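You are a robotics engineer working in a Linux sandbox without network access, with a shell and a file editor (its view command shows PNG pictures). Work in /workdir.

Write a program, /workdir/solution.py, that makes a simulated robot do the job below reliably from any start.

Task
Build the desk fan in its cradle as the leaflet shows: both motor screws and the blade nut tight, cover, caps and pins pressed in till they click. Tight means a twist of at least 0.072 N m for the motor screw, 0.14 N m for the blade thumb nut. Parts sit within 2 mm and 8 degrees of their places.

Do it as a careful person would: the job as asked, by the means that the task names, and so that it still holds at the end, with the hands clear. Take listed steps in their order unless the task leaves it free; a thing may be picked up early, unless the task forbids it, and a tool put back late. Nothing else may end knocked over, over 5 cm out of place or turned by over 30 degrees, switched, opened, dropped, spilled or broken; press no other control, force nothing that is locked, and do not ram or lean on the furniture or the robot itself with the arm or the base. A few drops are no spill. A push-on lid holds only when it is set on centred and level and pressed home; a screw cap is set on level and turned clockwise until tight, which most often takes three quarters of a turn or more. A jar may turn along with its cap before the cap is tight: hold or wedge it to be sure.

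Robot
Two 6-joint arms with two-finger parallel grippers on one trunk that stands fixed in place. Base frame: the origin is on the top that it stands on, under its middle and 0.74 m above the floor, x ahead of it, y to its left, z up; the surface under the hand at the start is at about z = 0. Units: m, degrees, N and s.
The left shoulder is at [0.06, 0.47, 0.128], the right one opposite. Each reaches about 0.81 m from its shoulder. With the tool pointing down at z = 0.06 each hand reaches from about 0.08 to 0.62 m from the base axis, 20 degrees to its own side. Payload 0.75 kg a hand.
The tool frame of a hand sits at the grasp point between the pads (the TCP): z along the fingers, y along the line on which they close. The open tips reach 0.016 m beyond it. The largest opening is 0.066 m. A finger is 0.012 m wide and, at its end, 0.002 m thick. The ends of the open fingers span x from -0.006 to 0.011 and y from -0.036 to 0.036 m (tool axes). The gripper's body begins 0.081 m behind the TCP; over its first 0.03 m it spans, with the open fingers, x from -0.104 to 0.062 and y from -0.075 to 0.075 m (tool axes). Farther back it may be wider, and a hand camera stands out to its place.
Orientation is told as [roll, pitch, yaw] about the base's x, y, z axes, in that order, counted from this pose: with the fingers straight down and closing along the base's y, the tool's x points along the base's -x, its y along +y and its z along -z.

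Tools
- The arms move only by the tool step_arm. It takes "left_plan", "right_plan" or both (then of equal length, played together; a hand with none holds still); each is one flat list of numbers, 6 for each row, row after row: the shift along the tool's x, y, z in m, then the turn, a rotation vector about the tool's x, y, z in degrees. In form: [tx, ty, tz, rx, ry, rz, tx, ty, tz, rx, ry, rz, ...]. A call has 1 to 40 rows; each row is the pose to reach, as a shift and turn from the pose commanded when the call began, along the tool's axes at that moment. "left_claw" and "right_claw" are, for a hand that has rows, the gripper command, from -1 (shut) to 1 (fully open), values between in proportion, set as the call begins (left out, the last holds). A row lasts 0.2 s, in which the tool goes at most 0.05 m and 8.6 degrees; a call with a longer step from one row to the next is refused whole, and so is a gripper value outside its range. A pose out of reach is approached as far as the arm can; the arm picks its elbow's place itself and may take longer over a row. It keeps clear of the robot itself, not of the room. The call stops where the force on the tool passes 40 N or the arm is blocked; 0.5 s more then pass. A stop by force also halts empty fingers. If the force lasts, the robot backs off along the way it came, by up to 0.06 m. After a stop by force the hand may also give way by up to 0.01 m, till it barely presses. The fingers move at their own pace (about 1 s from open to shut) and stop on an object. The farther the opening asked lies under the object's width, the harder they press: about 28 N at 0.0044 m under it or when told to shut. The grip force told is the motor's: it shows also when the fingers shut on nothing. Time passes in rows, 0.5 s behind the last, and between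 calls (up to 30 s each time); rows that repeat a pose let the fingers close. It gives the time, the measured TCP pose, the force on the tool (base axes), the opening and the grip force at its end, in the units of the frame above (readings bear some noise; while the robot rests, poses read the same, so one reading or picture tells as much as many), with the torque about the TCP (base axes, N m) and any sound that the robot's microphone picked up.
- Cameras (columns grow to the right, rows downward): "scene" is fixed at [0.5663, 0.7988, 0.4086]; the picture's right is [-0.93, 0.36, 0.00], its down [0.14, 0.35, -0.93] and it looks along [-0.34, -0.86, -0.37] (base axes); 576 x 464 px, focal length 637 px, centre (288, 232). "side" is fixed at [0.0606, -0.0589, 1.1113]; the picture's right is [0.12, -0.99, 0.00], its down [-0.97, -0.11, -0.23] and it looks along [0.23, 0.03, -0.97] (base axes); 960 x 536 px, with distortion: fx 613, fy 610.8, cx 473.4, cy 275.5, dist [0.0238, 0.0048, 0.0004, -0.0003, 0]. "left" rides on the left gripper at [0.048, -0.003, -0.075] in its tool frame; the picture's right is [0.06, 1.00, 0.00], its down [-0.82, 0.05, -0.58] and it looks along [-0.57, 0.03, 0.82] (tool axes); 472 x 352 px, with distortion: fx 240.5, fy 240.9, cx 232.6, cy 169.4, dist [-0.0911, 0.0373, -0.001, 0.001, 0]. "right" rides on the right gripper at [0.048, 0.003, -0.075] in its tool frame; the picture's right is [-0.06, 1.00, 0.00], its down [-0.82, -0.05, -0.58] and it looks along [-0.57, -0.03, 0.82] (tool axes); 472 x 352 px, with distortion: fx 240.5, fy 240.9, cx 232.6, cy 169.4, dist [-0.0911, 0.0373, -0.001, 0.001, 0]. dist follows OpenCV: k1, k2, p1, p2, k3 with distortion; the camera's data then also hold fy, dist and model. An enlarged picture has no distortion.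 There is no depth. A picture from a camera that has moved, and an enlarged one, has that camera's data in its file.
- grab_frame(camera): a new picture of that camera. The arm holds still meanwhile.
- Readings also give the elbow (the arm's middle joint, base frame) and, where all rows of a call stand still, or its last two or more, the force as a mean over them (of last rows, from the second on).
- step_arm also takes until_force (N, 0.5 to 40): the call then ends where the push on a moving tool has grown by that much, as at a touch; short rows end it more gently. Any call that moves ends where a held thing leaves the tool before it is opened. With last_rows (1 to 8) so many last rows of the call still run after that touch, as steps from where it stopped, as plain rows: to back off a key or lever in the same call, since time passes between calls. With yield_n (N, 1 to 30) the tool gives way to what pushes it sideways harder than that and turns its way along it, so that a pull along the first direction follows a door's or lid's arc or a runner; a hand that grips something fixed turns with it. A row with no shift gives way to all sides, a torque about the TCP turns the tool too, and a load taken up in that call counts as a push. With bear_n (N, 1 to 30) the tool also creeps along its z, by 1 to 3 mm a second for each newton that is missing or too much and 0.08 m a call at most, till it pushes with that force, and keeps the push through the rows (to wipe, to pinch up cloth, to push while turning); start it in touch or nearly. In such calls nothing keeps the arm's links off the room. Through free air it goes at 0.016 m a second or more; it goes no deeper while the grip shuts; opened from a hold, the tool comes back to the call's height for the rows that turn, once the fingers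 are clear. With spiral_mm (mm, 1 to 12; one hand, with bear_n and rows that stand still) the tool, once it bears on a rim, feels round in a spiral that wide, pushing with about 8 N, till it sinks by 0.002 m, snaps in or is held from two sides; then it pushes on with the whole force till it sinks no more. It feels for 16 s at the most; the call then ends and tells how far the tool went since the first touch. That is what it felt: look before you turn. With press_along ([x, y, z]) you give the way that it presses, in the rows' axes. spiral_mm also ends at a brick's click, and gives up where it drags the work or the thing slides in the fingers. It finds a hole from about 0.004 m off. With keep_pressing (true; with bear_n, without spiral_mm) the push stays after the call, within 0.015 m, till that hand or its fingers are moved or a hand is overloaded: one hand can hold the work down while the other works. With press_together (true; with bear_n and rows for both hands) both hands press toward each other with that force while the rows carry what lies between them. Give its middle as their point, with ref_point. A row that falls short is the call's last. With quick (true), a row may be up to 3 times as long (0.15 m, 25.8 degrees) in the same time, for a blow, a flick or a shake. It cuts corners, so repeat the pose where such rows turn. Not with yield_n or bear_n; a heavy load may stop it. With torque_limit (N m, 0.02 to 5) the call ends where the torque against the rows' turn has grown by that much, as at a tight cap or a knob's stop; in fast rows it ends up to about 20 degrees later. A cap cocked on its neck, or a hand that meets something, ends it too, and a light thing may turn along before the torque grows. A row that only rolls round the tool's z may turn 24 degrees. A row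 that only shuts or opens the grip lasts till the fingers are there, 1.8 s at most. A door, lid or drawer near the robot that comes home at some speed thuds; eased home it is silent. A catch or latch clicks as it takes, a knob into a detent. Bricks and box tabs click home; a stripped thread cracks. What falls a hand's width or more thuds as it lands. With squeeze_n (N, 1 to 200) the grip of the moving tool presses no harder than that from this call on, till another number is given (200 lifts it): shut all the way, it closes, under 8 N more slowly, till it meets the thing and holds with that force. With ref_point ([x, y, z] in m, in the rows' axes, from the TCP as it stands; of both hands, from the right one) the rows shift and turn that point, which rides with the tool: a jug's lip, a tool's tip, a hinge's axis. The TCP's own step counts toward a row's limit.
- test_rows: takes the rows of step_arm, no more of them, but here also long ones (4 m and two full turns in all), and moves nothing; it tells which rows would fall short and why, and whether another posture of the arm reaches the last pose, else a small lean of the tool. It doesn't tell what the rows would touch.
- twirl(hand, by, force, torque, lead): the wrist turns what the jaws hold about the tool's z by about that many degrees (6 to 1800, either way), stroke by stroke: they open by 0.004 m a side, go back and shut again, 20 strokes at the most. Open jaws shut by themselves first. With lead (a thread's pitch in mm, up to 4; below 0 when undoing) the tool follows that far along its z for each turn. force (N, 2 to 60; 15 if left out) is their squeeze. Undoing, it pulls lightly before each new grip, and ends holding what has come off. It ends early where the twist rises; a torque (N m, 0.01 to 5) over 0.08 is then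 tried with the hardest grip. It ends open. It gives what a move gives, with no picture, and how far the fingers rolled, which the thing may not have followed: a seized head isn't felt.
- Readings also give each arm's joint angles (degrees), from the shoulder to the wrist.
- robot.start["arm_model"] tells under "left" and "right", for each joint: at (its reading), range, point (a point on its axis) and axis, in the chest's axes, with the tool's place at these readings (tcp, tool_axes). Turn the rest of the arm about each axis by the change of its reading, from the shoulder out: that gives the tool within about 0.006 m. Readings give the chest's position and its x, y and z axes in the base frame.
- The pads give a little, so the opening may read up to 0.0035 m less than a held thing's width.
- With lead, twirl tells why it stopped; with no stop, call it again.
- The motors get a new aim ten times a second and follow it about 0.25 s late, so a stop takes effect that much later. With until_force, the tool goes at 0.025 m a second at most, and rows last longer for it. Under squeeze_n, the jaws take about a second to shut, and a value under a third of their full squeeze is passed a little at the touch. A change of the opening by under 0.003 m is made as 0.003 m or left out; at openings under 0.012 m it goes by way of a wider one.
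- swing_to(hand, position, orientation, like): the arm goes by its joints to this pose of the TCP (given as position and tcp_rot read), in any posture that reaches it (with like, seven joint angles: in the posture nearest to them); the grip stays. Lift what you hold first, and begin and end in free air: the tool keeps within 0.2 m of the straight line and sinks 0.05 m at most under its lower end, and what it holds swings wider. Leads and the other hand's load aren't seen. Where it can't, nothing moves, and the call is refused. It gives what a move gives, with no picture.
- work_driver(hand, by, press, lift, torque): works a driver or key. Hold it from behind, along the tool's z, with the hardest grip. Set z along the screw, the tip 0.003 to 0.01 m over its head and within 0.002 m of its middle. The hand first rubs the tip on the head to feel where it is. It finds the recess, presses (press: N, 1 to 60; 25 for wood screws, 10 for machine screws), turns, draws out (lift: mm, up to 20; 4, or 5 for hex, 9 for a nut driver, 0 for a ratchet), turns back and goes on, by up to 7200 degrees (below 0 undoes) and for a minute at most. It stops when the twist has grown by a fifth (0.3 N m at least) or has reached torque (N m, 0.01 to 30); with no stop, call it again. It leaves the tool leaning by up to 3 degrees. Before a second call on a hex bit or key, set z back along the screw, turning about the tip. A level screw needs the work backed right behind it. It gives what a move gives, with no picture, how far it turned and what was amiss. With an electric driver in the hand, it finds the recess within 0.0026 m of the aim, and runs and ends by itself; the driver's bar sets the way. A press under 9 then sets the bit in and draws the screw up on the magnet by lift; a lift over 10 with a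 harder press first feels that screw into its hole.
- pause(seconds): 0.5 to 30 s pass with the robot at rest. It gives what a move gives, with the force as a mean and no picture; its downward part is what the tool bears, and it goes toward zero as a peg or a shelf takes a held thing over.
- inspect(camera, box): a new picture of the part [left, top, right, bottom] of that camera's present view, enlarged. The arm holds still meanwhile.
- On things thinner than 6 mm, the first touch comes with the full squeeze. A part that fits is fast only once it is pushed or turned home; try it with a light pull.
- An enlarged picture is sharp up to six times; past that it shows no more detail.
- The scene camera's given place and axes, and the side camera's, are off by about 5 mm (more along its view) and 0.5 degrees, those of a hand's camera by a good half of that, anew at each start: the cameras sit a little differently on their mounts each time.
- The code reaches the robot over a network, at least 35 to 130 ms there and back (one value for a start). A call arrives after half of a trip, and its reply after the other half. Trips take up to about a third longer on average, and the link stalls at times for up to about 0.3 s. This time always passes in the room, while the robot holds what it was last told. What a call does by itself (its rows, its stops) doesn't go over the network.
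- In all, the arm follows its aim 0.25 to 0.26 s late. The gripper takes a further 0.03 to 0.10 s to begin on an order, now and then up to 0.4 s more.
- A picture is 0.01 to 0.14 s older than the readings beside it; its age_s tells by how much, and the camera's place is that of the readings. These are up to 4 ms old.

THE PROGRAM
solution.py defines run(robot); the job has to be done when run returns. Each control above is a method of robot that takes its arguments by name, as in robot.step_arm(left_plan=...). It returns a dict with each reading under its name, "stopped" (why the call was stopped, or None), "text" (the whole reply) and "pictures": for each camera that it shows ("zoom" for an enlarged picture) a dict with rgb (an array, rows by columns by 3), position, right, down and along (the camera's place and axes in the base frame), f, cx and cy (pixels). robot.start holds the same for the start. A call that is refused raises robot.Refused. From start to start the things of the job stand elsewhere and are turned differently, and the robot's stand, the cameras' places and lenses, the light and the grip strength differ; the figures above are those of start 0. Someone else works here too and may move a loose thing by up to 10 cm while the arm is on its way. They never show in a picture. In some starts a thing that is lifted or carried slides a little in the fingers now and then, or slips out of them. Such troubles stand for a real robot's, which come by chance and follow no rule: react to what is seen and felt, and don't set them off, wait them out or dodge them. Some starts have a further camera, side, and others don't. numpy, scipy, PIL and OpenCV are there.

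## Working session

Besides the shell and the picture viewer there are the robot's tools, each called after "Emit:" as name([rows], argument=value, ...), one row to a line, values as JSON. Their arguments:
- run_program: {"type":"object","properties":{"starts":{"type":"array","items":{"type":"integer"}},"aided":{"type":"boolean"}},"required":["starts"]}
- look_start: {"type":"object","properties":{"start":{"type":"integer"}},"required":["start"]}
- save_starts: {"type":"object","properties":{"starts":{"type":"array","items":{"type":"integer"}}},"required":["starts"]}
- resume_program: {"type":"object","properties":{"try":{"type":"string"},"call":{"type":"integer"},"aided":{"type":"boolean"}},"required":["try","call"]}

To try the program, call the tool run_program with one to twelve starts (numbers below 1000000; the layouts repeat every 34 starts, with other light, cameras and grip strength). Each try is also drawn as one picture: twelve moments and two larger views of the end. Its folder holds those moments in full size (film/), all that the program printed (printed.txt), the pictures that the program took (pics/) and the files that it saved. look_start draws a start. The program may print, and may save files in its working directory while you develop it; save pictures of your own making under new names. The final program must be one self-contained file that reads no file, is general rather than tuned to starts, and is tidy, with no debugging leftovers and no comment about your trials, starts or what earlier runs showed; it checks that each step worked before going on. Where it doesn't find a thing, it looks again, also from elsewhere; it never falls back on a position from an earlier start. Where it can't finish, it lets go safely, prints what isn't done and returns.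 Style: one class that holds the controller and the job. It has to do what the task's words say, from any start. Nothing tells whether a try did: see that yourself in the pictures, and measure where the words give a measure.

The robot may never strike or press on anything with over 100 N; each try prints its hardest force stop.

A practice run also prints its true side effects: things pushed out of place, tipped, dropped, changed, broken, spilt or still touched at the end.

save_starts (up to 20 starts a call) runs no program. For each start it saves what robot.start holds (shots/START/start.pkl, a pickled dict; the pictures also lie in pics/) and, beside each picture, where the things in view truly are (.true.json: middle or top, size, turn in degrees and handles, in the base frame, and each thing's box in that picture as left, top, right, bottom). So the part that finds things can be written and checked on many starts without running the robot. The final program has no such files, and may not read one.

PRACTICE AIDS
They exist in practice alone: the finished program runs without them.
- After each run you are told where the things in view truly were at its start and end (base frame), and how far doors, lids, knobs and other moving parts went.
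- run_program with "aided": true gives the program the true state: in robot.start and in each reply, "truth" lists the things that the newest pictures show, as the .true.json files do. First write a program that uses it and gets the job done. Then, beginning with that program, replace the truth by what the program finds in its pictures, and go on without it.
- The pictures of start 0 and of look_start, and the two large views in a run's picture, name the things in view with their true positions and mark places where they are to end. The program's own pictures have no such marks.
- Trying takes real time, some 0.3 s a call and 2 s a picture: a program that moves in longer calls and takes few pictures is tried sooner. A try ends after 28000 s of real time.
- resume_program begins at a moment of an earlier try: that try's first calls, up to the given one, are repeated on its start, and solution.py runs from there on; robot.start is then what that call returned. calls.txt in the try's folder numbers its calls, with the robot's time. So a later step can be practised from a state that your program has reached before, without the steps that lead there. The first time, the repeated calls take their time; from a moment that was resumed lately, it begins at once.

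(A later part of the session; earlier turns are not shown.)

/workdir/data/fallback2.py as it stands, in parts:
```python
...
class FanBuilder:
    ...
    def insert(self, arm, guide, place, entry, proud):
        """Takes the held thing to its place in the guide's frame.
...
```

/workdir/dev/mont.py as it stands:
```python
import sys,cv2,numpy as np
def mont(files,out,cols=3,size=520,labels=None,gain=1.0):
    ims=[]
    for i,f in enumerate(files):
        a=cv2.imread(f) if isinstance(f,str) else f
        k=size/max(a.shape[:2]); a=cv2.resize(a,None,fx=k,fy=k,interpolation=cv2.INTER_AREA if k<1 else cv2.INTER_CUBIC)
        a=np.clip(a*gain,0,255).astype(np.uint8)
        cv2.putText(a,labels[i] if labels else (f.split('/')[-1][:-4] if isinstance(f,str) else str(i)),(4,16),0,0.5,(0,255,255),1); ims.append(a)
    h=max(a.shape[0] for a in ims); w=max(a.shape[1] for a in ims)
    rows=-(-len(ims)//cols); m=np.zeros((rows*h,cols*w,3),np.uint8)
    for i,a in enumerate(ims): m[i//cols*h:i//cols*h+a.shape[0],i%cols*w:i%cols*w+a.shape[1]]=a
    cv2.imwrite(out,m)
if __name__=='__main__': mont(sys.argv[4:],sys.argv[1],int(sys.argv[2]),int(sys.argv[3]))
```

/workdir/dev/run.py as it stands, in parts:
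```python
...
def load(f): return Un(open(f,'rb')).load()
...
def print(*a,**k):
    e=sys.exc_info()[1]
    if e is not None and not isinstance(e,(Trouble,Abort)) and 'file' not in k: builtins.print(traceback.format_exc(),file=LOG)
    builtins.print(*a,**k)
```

View /workdir/v/a.png

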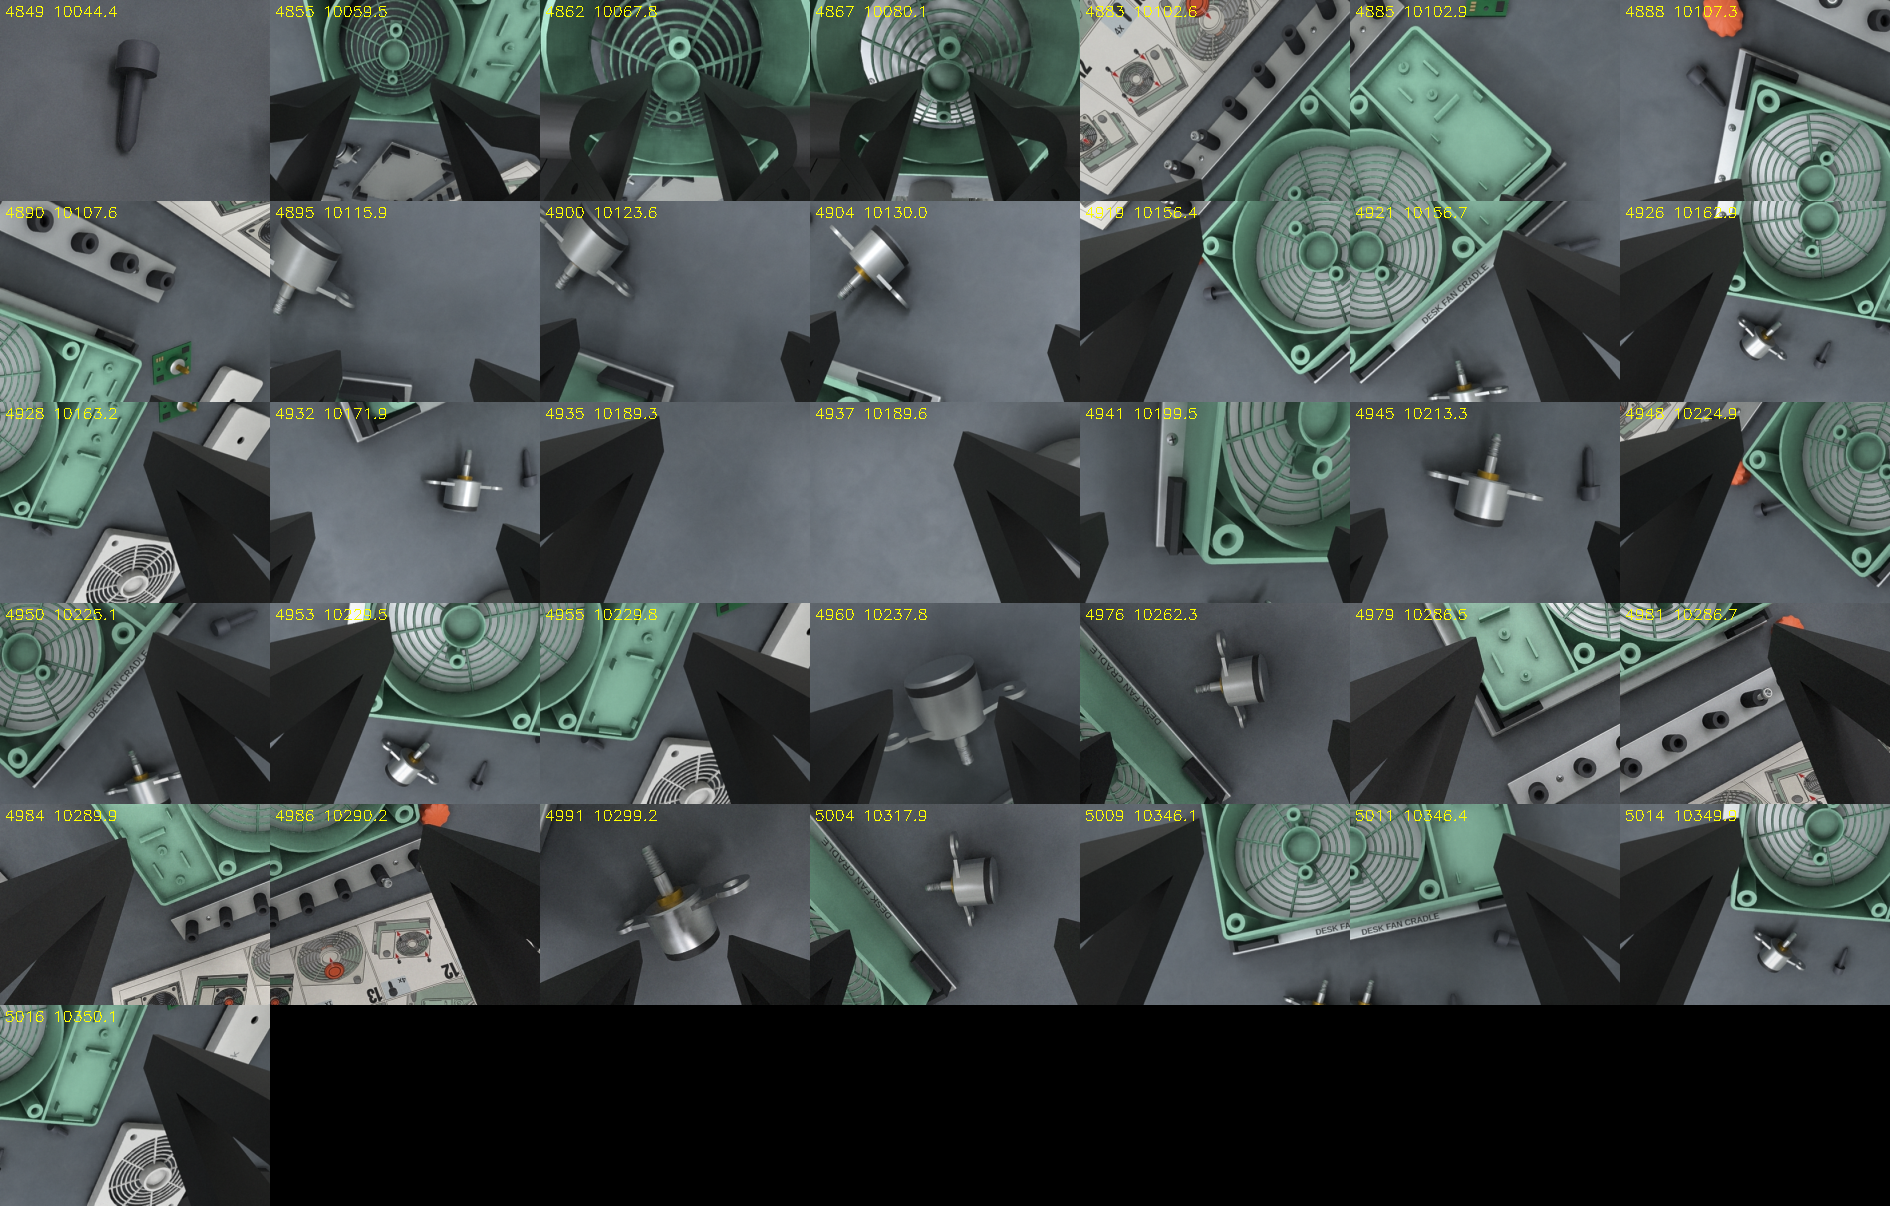

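View /workdir/runs/089_start28/film.png

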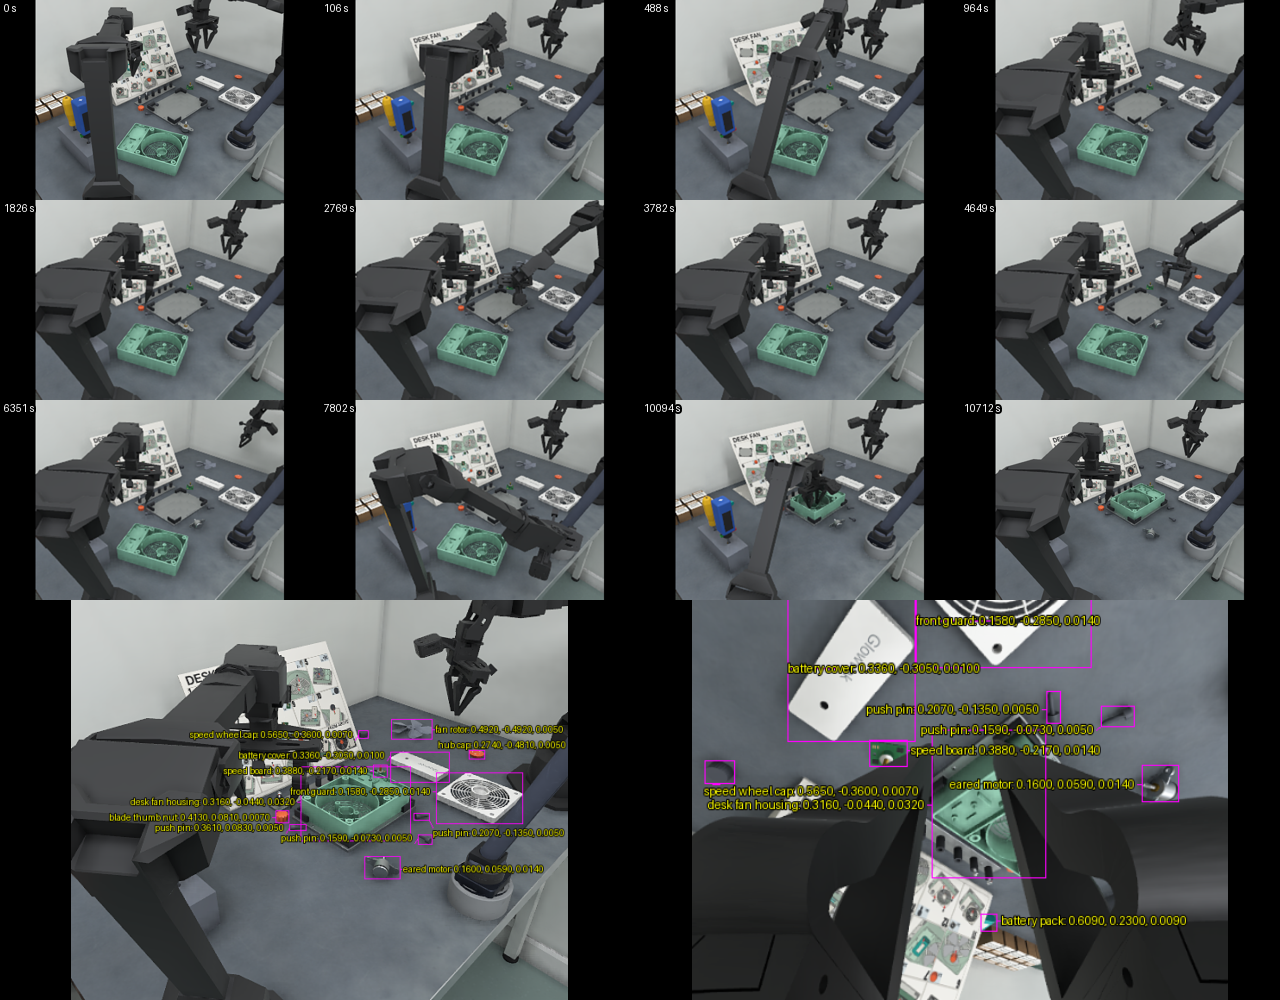

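```bash
cd /workdir; cat > dev/watch.py <<'E'
"""watch.py RUN t0 t1 x y z [r]: crops of the program's own pictures that show a base-frame point"""
import glob,cv2,sys,os,json,numpy as np
sys.path.insert(0,'/workdir/dev')
from mont import mont
run=sys.argv[1]; t0,t1,x,y,z=map(float,sys.argv[2:7]); r=float(sys.argv[7]) if len(sys.argv)>7 else .06
ins=[(int(c[0]),float(c[1])) for c in (l.split() for l in open(f'/workdir/runs/{run}/calls.txt')) if c[-1]=='inspect']
F=sorted(glob.glob(f'/workdir/runs/{run}/pics/*_zoom.png'),key=lambda f:int(os.path.basename(f).split('_')[0]))
out=[];lab=[]
for (n,t),f in zip(ins,F):
    if t0<=t<=t1:
        d=json.load(open(f[:-4]+'.json')); v=np.array([x,y,z])-d['position']; c=np.array([v@d['right'],v@d['down'],v@d['along']])
        if c[2]<.05: continue
        u=c[:2]/c[2]*d['f']+(d['cx'],d['cy']); im=None
        if (u>0).all() and (u<2*np.array([480,360])*1.0).all():
            im=cv2.imread(f); h,w=im.shape[:2]
            if u[0]<w and u[1]<h:
                s=200/(2*r/c[2]*d['f']); out.append(cv2.warpAffine(im,np.array([[s,0,100-s*u[0]],[0,s,100-s*u[1]]]),(200,200))); lab.append(f'{n} {t}')
print(len(out)); k=max(1,len(out)//54+1) if len(out)>54 else 1
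mont(out[::k],'/workdir/v/a.png',9,200,lab[::k])
E
python3 dev/watch.py 089_start28 3700 4700 .19 .055 .023
```

```text
30
```

View /workdir/v/a.png

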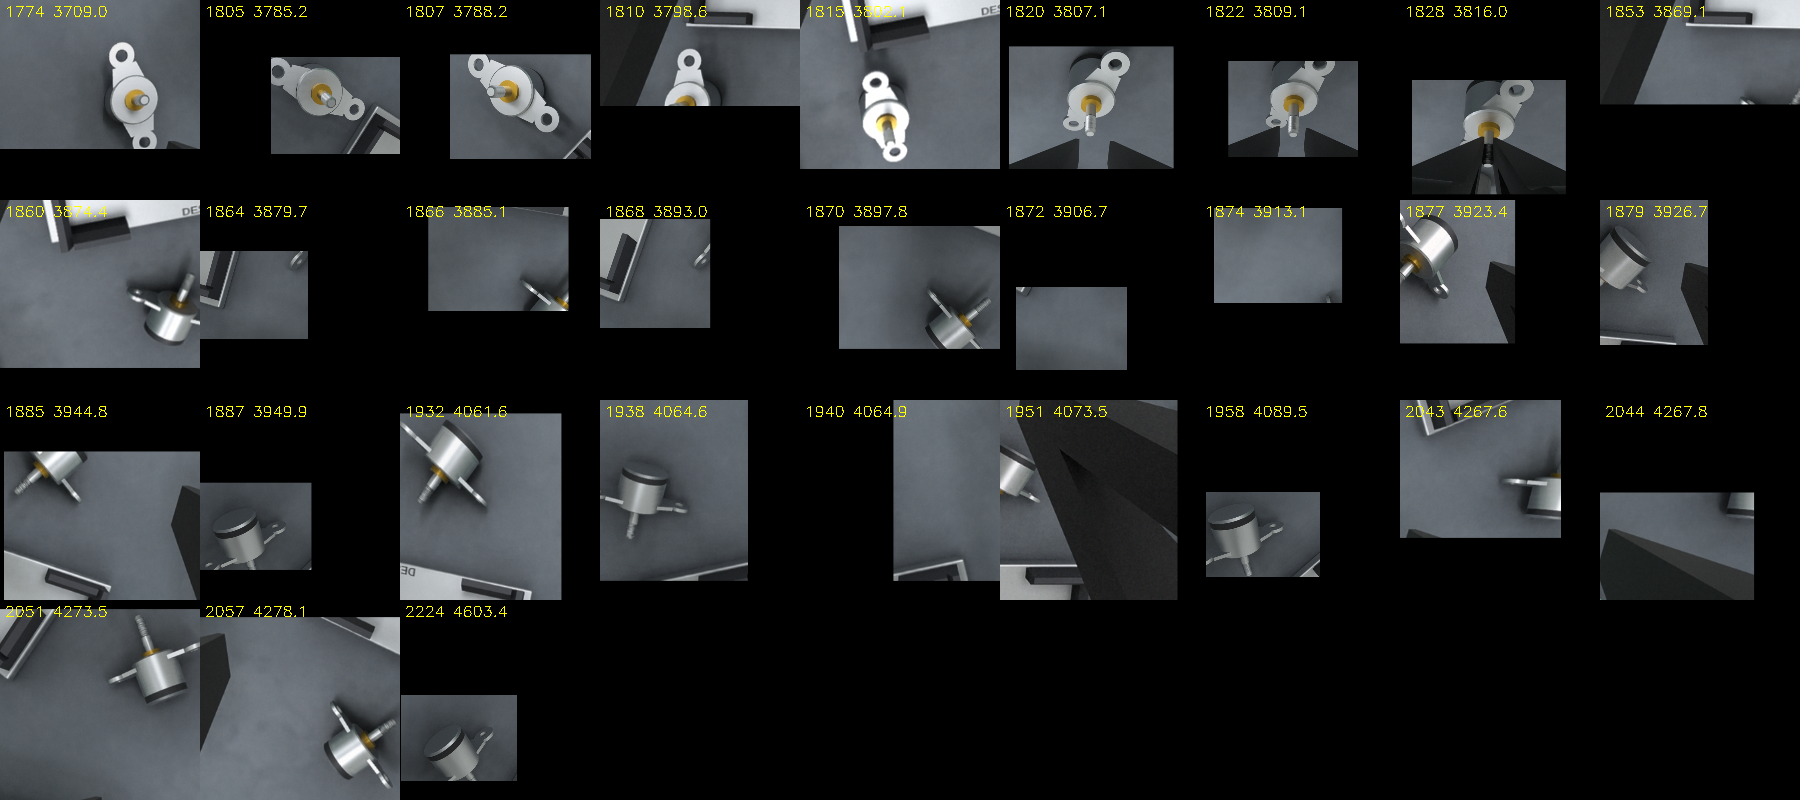

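```bash
cd /workdir; python3 - <<'E'
import glob,json,os,numpy as np
run='089_start28'
ins=[(int(c[0]),float(c[1])) for c in (l.split() for l in open(f'/workdir/runs/{run}/calls.txt')) if c[-1]=='inspect']
F=sorted(glob.glob(f'/workdir/runs/{run}/pics/*_zoom.png'),key=lambda f:int(os.path.basename(f).split('_')[0]))
for (n,t),f in zip(ins,F):
    if n in (234,249,251,259,261):
        d=json.load(open(f[:-4]+'.json')); import cv2; h,w=cv2.imread(f).shape[:2]
        r=np.array(d['along'])+np.array(d['right'])*(w/2-d['cx'])/d['f']+np.array(d['down'])*(h/2-d['cy'])/d['f']
        p=np.array(d['position']); print(n,p,p+r*(.005-p[2])/r[2])
E
python3 dev/watch.py 089_start28 0 3000 .001 -.047 .005 .08
```

```text
234 [0.4246 0.0231 0.1175] [0.38499073 0.02830028 0.005     ]
249 [0.4241 0.0221 0.1196] [0.37724337 0.02745774 0.005     ]
251 [0.2104 0.01   0.1246] [ 0.17371741 -0.01264076  0.005     ]
259 [ 0.2172 -0.0558  0.1329] [ 0.17835308 -0.01531642  0.005     ]
261 [ 0.1272 -0.0319  0.1237] [ 0.17942029 -0.01483847  0.005     ]
12
```

View /workdir/v/a.png

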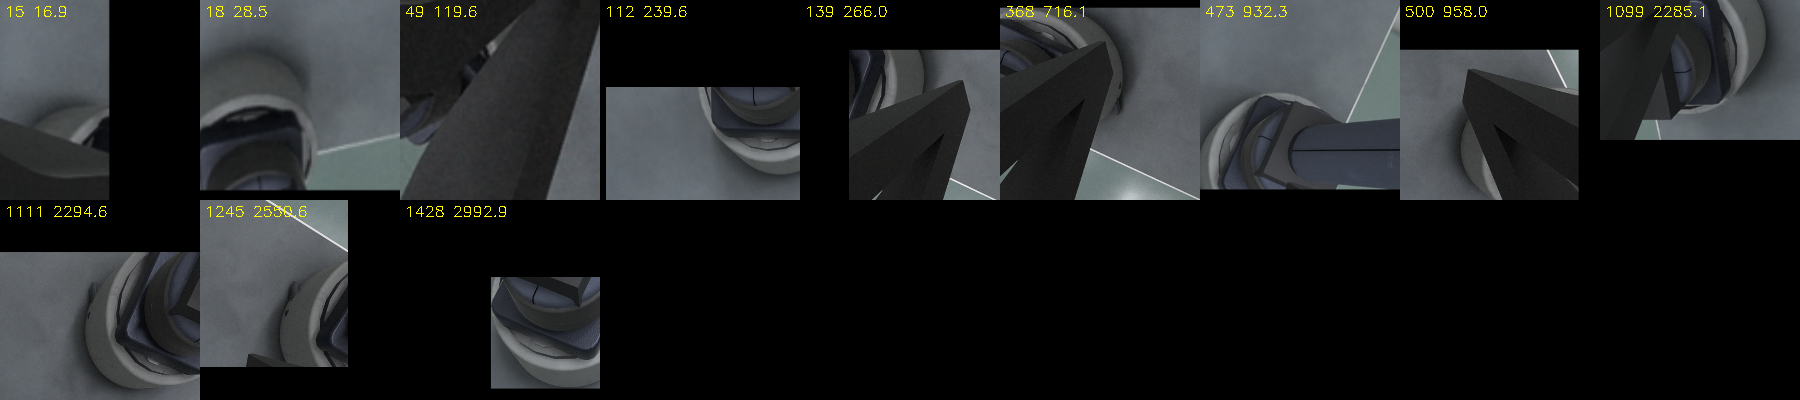

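```bash
cd /workdir; cat > solution.py <<'E'
import numpy as np
def run(robot):
    def show(tag,r):
        print(tag,r['clock'],r['right_position'],r['right_tcp_rot'],r['right_width'],r['right_finger_force'],r['right_contact_force'],r.get('heard'),[(t['centre'],t['yaw'],t['tilt']) for t in r.get('truth') or () if 'pin' in t['name']])
    show('start',robot.start)
    robot.inspect(camera='right',box=[150,100,330,260])
    show('pause',robot.pause(seconds=.5))
    show('open',robot.step_arm(right_plan=[0.]*6,right_claw=2*.0199/.066-1))
    robot.inspect(camera='right',box=[150,100,330,260])
    show('pause',robot.step_arm(right_plan=[0.]*6))
E
```

```text
(no output)
```

Emit:
resume_program(try="089_start28", call=254, aided=true)

```text
start 28: the program ran to its end; ended at 468 s after 5 calls; force stops 0; side effects: df pin is still touched; picture: runs/094_start28/film.png
truly, at the start (base frame, m): desk fan housing middle [0.194, 0.217, 0.024], turned 114.0 degrees; eared motor middle [0.19, 0.055, 0.023], turned -176.0 degrees; fan rotor middle [0.492, -0.492, 0.005], turned 38.0 degrees; battery pack middle [0.609, 0.23, 0.009], turned -160.0 degrees; speed board middle [0.388, -0.217, 0.014], turned -53.0 degrees; front guard middle [0.158, -0.285, 0.014], turned -179.0 degrees; motor screw middle [0.45, 0.055, 0.03], turned 0.0 degrees; motor screw middle [0.45, 0.015, 0.03], turned 0.0 degrees; push pin middle [0.207, -0.135, 0.005], turned 154.0 degrees; push pin middle [0.386, 0.021, 0.013], turned -100.0 degrees; push pin middle [0.477, -0.015, 0.008], turned 83.0 degrees; push pin middle [0.361, 0.083, 0.005], turned 146.0 degrees; blade thumb nut middle [0.413, 0.081, 0.007], turned -67.0 degrees; battery cover middle [0.336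, -0.305, 0.01], turned 1.0 degrees; speed wheel cap middle [0.565, -0.36, 0.007], turned 170.0 degrees; hub cap middle [0.274, -0.481, 0.005], turned 56.0 degrees
truly, at the end (base frame, m): desk fan housing middle [0.194, 0.217, 0.024], turned 114.0 degrees; eared motor middle [0.19, 0.055, 0.023], turned -176.0 degrees; fan rotor middle [0.492, -0.492, 0.005], turned 38.0 degrees; battery pack middle [0.609, 0.23, 0.009], turned -160.0 degrees; speed board middle [0.388, -0.217, 0.014], turned -53.0 degrees; front guard middle [0.158, -0.285, 0.014], turned -179.0 degrees; motor screw middle [0.45, 0.055, 0.03], turned 0.0 degrees; motor screw middle [0.45, 0.015, 0.03], turned 0.0 degrees; push pin middle [0.207, -0.135, 0.005], turned 154.0 degrees; push pin middle [0.176, -0.014, 0.005], turned -62.0 degrees; push pin middle [0.477, -0.015, 0.008], turned 83.0 degrees; push pin middle [0.361, 0.083, 0.005], turned 146.0 degrees; blade thumb nut middle [0.413, 0.081, 0.007], turned -67.0 degrees; battery cover middle [0.336, -0.305, 0.01], turned 1.0 degrees; speed wheel cap middle [0.565, -0.36, 0.007], turned 170.0 degrees; hub cap middle [0.274, -0.481, 0.005], turned 56.0 degrees
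start 464.4 [0.239, -0.2578, 0.2091] [-0.3, -5.0, 50.1] 0.066 0.1 [1.4, 1.2, -0.3] None [([0.207, -0.135, 0.005], 154.0, 80), ([0.176, -0.014, 0.005], -62.0, 80), ([0.477, -0.015, 0.008], 83.0, 96), ([0.361, 0.083, 0.005], 146.0, 80)]
pause 465.7 [0.239, -0.2578, 0.2092] [-0.3, -5.0, 50.1] 0.066 0.1 [1.4, 1.8, -0.8] None [([0.207, -0.135, 0.005], 154.0, 80), ([0.176, -0.014, 0.005], -62.0, 80), ([0.477, -0.015, 0.008], 83.0, 96), ([0.361, 0.083, 0.005], 146.0, 80)]
open 467.1 [0.239, -0.2578, 0.2092] [-0.3, -5.1, 50.1] 0.0201 0.0 [1.5, 1.3, -0.6] None [([0.207, -0.135, 0.005], 154.0, 80), ([0.176, -0.014, 0.005], -62.0, 80), ([0.477, -0.015, 0.008], 83.0, 96), ([0.361, 0.083, 0.005], 146.0, 80)]
pause 468.1 [0.239, -0.2578, 0.2092] [-0.3, -5.1, 50.1] 0.0201 0.1 [2.0, 1.7, 0.6] None [([0.207, -0.135, 0.005], 154.0, 80), ([0.176, -0.014, 0.005], -62.0, 80), ([0.477, -0.015, 0.008], 83.0, 96), ([0.361, 0.083, 0.005], 146.0, 80)]
```

```bash
cd /workdir; cat > solution.py <<'E'
import numpy as np
def run(robot):
    def show(tag,r):
        print(tag,r['clock'],r['left_position'],r['left_tcp_rot'],r['left_width'],r['left_finger_force'],r['left_contact_force'],r.get('heard'),[(t['centre'],t['yaw'],t['tilt']) for t in r.get('truth') or () if 'pin' in t['name']])
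    show('start',robot.start)
    robot.inspect(camera='left',box=[100,60,380,300])
    show('pause',robot.pause(seconds=.5))
E
```

```text
(no output)
```

Emit:
resume_program(try="089_start28", call=255, aided=true)

```text
start 28: the program ran to its end; ended at 467 s after 2 calls; force stops 0; side effects: none; picture: runs/095_start28/film.png
truly, at the start (base frame, m): desk fan housing middle [0.194, 0.217, 0.024], turned 114.0 degrees; eared motor middle [0.19, 0.055, 0.023], turned -176.0 degrees; fan rotor middle [0.492, -0.492, 0.005], turned 38.0 degrees; battery pack middle [0.609, 0.23, 0.009], turned -160.0 degrees; speed board middle [0.388, -0.217, 0.014], turned -53.0 degrees; front guard middle [0.158, -0.285, 0.014], turned -179.0 degrees; motor screw middle [0.45, 0.055, 0.03], turned 0.0 degrees; motor screw middle [0.45, 0.015, 0.03], turned 0.0 degrees; push pin middle [0.207, -0.135, 0.005], turned 154.0 degrees; push pin middle [0.386, 0.021, 0.013], turned -100.0 degrees; push pin middle [0.477, -0.015, 0.008], turned 83.0 degrees; push pin middle [0.361, 0.083, 0.005], turned 146.0 degrees; blade thumb nut middle [0.413, 0.081, 0.007], turned -67.0 degrees; battery cover middle [0.336, -0.305, 0.01], turned 1.0 degrees; speed wheel cap middle [0.565, -0.36, 0.007], turned 170.0 degrees; hub cap middle [0.274, -0.481, 0.005], turned 56.0 degrees
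truly, at the end (base frame, m): desk fan housing middle [0.194, 0.217, 0.024], turned 114.0 degrees; eared motor middle [0.19, 0.055, 0.023], turned -176.0 degrees; fan rotor middle [0.492, -0.492, 0.005], turned 38.0 degrees; battery pack middle [0.609, 0.23, 0.009], turned -160.0 degrees; speed board middle [0.388, -0.217, 0.014], turned -53.0 degrees; front guard middle [0.158, -0.285, 0.014], turned -179.0 degrees; motor screw middle [0.45, 0.055, 0.03], turned 0.0 degrees; motor screw middle [0.45, 0.015, 0.03], turned 0.0 degrees; push pin middle [0.207, -0.135, 0.005], turned 154.0 degrees; push pin middle [0.176, -0.014, 0.005], turned -62.0 degrees; push pin middle [0.477, -0.015, 0.008], turned 83.0 degrees; push pin middle [0.361, 0.083, 0.005], turned 146.0 degrees; blade thumb nut middle [0.413, 0.081, 0.007], turned -67.0 degrees; battery cover middle [0.336, -0.305, 0.01], turned 1.0 degrees; speed wheel cap middle [0.565, -0.36, 0.007], turned 170.0 degrees; hub cap middle [0.274, -0.481, 0.005], turned 56.0 degrees
start 465.9 [0.169, -0.0144, 0.017] [-2.4, 0.6, -148.6] 0.0186 0.0 [-0.2, 2.4, -0.8] None [([0.207, -0.135, 0.005], 154.0, 80), ([0.176, -0.014, 0.005], -62.0, 80), ([0.477, -0.015, 0.008], 83.0, 96), ([0.361, 0.083, 0.005], 146.0, 80)]
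pause 467.1 [0.169, -0.0144, 0.017] [-2.4, 0.6, -148.6] 0.0186 0.0 [-1.1, 1.8, -1.0] None [([0.207, -0.135, 0.005], 154.0, 80), ([0.176, -0.014, 0.005], -62.0, 80), ([0.477, -0.015, 0.008], 83.0, 96), ([0.361, 0.083, 0.005], 146.0, 80)]
```

Emit:
resume_program(try="089_start28", call=256, aided=true)

```text
start 28: the program ran to its end; ended at 469 s after 2 calls; force stops 0; side effects: none; picture: runs/096_start28/film.png
truly, at the start (base frame, m): desk fan housing middle [0.194, 0.217, 0.024], turned 114.0 degrees; eared motor middle [0.19, 0.055, 0.023], turned -176.0 degrees; fan rotor middle [0.492, -0.492, 0.005], turned 38.0 degrees; battery pack middle [0.609, 0.23, 0.009], turned -160.0 degrees; speed board middle [0.388, -0.217, 0.014], turned -53.0 degrees; front guard middle [0.158, -0.285, 0.014], turned -179.0 degrees; motor screw middle [0.45, 0.055, 0.03], turned 0.0 degrees; motor screw middle [0.45, 0.015, 0.03], turned 0.0 degrees; push pin middle [0.207, -0.135, 0.005], turned 154.0 degrees; push pin middle [0.386, 0.021, 0.013], turned -100.0 degrees; push pin middle [0.477, -0.015, 0.008], turned 83.0 degrees; push pin middle [0.361, 0.083, 0.005], turned 146.0 degrees; blade thumb nut middle [0.413, 0.081, 0.007], turned -67.0 degrees; battery cover middle [0.336, -0.305, 0.01], turned 1.0 degrees; speed wheel cap middle [0.565, -0.36, 0.007], turned 170.0 degrees; hub cap middle [0.274, -0.481, 0.005], turned 56.0 degrees
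truly, at the end (base frame, m): desk fan housing middle [0.194, 0.217, 0.024], turned 114.0 degrees; eared motor middle [0.19, 0.055, 0.023], turned -176.0 degrees; fan rotor middle [0.492, -0.492, 0.005], turned 38.0 degrees; battery pack middle [0.609, 0.23, 0.009], turned -160.0 degrees; speed board middle [0.388, -0.217, 0.014], turned -53.0 degrees; front guard middle [0.158, -0.285, 0.014], turned -179.0 degrees; motor screw middle [0.45, 0.055, 0.03], turned 0.0 degrees; motor screw middle [0.45, 0.015, 0.03], turned 0.0 degrees; push pin middle [0.207, -0.135, 0.005], turned 154.0 degrees; push pin middle [0.176, -0.014, 0.005], turned -62.0 degrees; push pin middle [0.477, -0.015, 0.008], turned 83.0 degrees; push pin middle [0.361, 0.083, 0.005], turned 146.0 degrees; blade thumb nut middle [0.413, 0.081, 0.007], turned -67.0 degrees; battery cover middle [0.336, -0.305, 0.01], turned 1.0 degrees; speed wheel cap middle [0.565, -0.36, 0.007], turned 170.0 degrees; hub cap middle [0.274, -0.481, 0.005], turned 56.0 degrees
start 467.9 [0.1691, -0.0147, 0.046] [-2.6, 0.6, -148.7] 0.0186 0.0 [0.1, -0.3, -7.2] None [([0.207, -0.135, 0.005], 154.0, 80), ([0.176, -0.014, 0.005], -62.0, 80), ([0.477, -0.015, 0.008], 83.0, 96), ([0.361, 0.083, 0.005], 146.0, 80)]
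pause 469.2 [0.1693, -0.0152, 0.0467] [-2.6, 0.6, -148.7] 0.0186 0.0 [-0.1, -0.6, -6.1] None [([0.207, -0.135, 0.005], 154.0, 80), ([0.176, -0.014, 0.005], -62.0, 80), ([0.477, -0.015, 0.008], 83.0, 96), ([0.361, 0.083, 0.005], 146.0, 80)]
```

Emit:
resume_program(try="089_start28", call=257, aided=true)

```text
start 28: the program ran to its end; ended at 473 s after 2 calls; force stops 0; side effects: none; picture: runs/097_start28/film.png
truly, at the start (base frame, m): desk fan housing middle [0.194, 0.217, 0.024], turned 114.0 degrees; eared motor middle [0.19, 0.055, 0.023], turned -176.0 degrees; fan rotor middle [0.492, -0.492, 0.005], turned 38.0 degrees; battery pack middle [0.609, 0.23, 0.009], turned -160.0 degrees; speed board middle [0.388, -0.217, 0.014], turned -53.0 degrees; front guard middle [0.158, -0.285, 0.014], turned -179.0 degrees; motor screw middle [0.45, 0.055, 0.03], turned 0.0 degrees; motor screw middle [0.45, 0.015, 0.03], turned 0.0 degrees; push pin middle [0.207, -0.135, 0.005], turned 154.0 degrees; push pin middle [0.386, 0.021, 0.013], turned -100.0 degrees; push pin middle [0.477, -0.015, 0.008], turned 83.0 degrees; push pin middle [0.361, 0.083, 0.005], turned 146.0 degrees; blade thumb nut middle [0.413, 0.081, 0.007], turned -67.0 degrees; battery cover middle [0.336, -0.305, 0.01], turned 1.0 degrees; speed wheel cap middle [0.565, -0.36, 0.007], turned 170.0 degrees; hub cap middle [0.274, -0.481, 0.005], turned 56.0 degrees
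truly, at the end (base frame, m): desk fan housing middle [0.194, 0.217, 0.024], turned 114.0 degrees; eared motor middle [0.19, 0.055, 0.023], turned -176.0 degrees; fan rotor middle [0.492, -0.492, 0.005], turned 38.0 degrees; battery pack middle [0.609, 0.23, 0.009], turned -160.0 degrees; speed board middle [0.388, -0.217, 0.014], turned -53.0 degrees; front guard middle [0.158, -0.285, 0.014], turned -179.0 degrees; motor screw middle [0.45, 0.055, 0.03], turned 0.0 degrees; motor screw middle [0.45, 0.015, 0.03], turned 0.0 degrees; push pin middle [0.207, -0.135, 0.005], turned 154.0 degrees; push pin middle [0.176, -0.014, 0.005], turned -62.0 degrees; push pin middle [0.477, -0.015, 0.008], turned 83.0 degrees; push pin middle [0.361, 0.083, 0.005], turned 146.0 degrees; blade thumb nut middle [0.413, 0.081, 0.007], turned -67.0 degrees; battery cover middle [0.336, -0.305, 0.01], turned 1.0 degrees; speed wheel cap middle [0.565, -0.36, 0.007], turned 170.0 degrees; hub cap middle [0.274, -0.481, 0.005], turned 56.0 degrees
start 471.8 [0.2356, 0.2588, 0.2189] [-0.2, -5.2, -49.1] 0.0186 0.1 [6.0, -7.3, 3.5] None [([0.207, -0.135, 0.005], 154.0, 80), ([0.176, -0.014, 0.005], -62.0, 80), ([0.477, -0.015, 0.008], 83.0, 96), ([0.361, 0.083, 0.005], 146.0, 80)]
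pause 473.1 [0.2354, 0.2591, 0.2187] [-0.2, -5.2, -49.1] 0.0186 0.0 [4.8, -7.4, 3.0] None [([0.207, -0.135, 0.005], 154.0, 80), ([0.176, -0.014, 0.005], -62.0, 80), ([0.477, -0.015, 0.008], 83.0, 96), ([0.361, 0.083, 0.005], 146.0, 80)]
```

```bash
cd /workdir; sed -i "s/left/right/g" solution.py
```

```text
(no output)
```

Emit:
resume_program(try="089_start28", call=258, aided=true)

```text
start 28: the program ran to its end; ended at 476 s after 2 calls; force stops 0; side effects: none; picture: runs/098_start28/film.png
truly, at the start (base frame, m): desk fan housing middle [0.194, 0.217, 0.024], turned 114.0 degrees; eared motor middle [0.19, 0.055, 0.023], turned -176.0 degrees; fan rotor middle [0.492, -0.492, 0.005], turned 38.0 degrees; battery pack middle [0.609, 0.23, 0.009], turned -160.0 degrees; speed board middle [0.388, -0.217, 0.014], turned -53.0 degrees; front guard middle [0.158, -0.285, 0.014], turned -179.0 degrees; motor screw middle [0.45, 0.055, 0.03], turned 0.0 degrees; motor screw middle [0.45, 0.015, 0.03], turned 0.0 degrees; push pin middle [0.207, -0.135, 0.005], turned 154.0 degrees; push pin middle [0.386, 0.021, 0.013], turned -100.0 degrees; push pin middle [0.477, -0.015, 0.008], turned 83.0 degrees; push pin middle [0.361, 0.083, 0.005], turned 146.0 degrees; blade thumb nut middle [0.413, 0.081, 0.007], turned -67.0 degrees; battery cover middle [0.336, -0.305, 0.01], turned 1.0 degrees; speed wheel cap middle [0.565, -0.36, 0.007], turned 170.0 degrees; hub cap middle [0.274, -0.481, 0.005], turned 56.0 degrees
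truly, at the end (base frame, m): desk fan housing middle [0.194, 0.217, 0.024], turned 114.0 degrees; eared motor middle [0.19, 0.055, 0.023], turned -176.0 degrees; fan rotor middle [0.492, -0.492, 0.005], turned 38.0 degrees; battery pack middle [0.609, 0.23, 0.009], turned -160.0 degrees; speed board middle [0.388, -0.217, 0.014], turned -53.0 degrees; front guard middle [0.158, -0.285, 0.014], turned -179.0 degrees; motor screw middle [0.45, 0.055, 0.03], turned 0.0 degrees; push pin middle [0.207, -0.135, 0.005], turned 154.0 degrees; push pin middle [0.001, -0.047, 0.005], turned -58.0 degrees; push pin middle [0.477, -0.015, 0.008], turned 83.0 degrees; push pin middle [0.361, 0.083, 0.005], turned 146.0 degrees; blade thumb nut middle [0.413, 0.081, 0.007], turned -67.0 degrees; battery cover middle [0.336, -0.305, 0.01], turned 1.0 degrees; speed wheel cap middle [0.565, -0.36, 0.007], turned 170.0 degrees; hub cap middle [0.274, -0.481, 0.005], turned 56.0 degrees; electric cross screwdriver middle [0.312, 0.379, 0.159], turned 0.0 degrees
start 475.1 [0.2021, -0.0159, 0.0553] [23.4, 10.9, 71.7] 0.066 0.1 [-4.6, -12.1, 0.3] None [([0.207, -0.135, 0.005], 154.0, 80), ([0.001, -0.047, 0.006], -59.0, 83), ([0.477, -0.015, 0.008], 83.0, 96), ([0.361, 0.083, 0.005], 146.0, 80)]
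pause 476.4 [0.2021, -0.0157, 0.0553] [23.4, 10.9, 71.7] 0.066 0.2 [-4.8, -11.1, 0.1] None [([0.207, -0.135, 0.005], 154.0, 80), ([0.001, -0.047, 0.005], -58.0, 80), ([0.477, -0.015, 0.008], 83.0, 96), ([0.361, 0.083, 0.005], 146.0, 80)]
```

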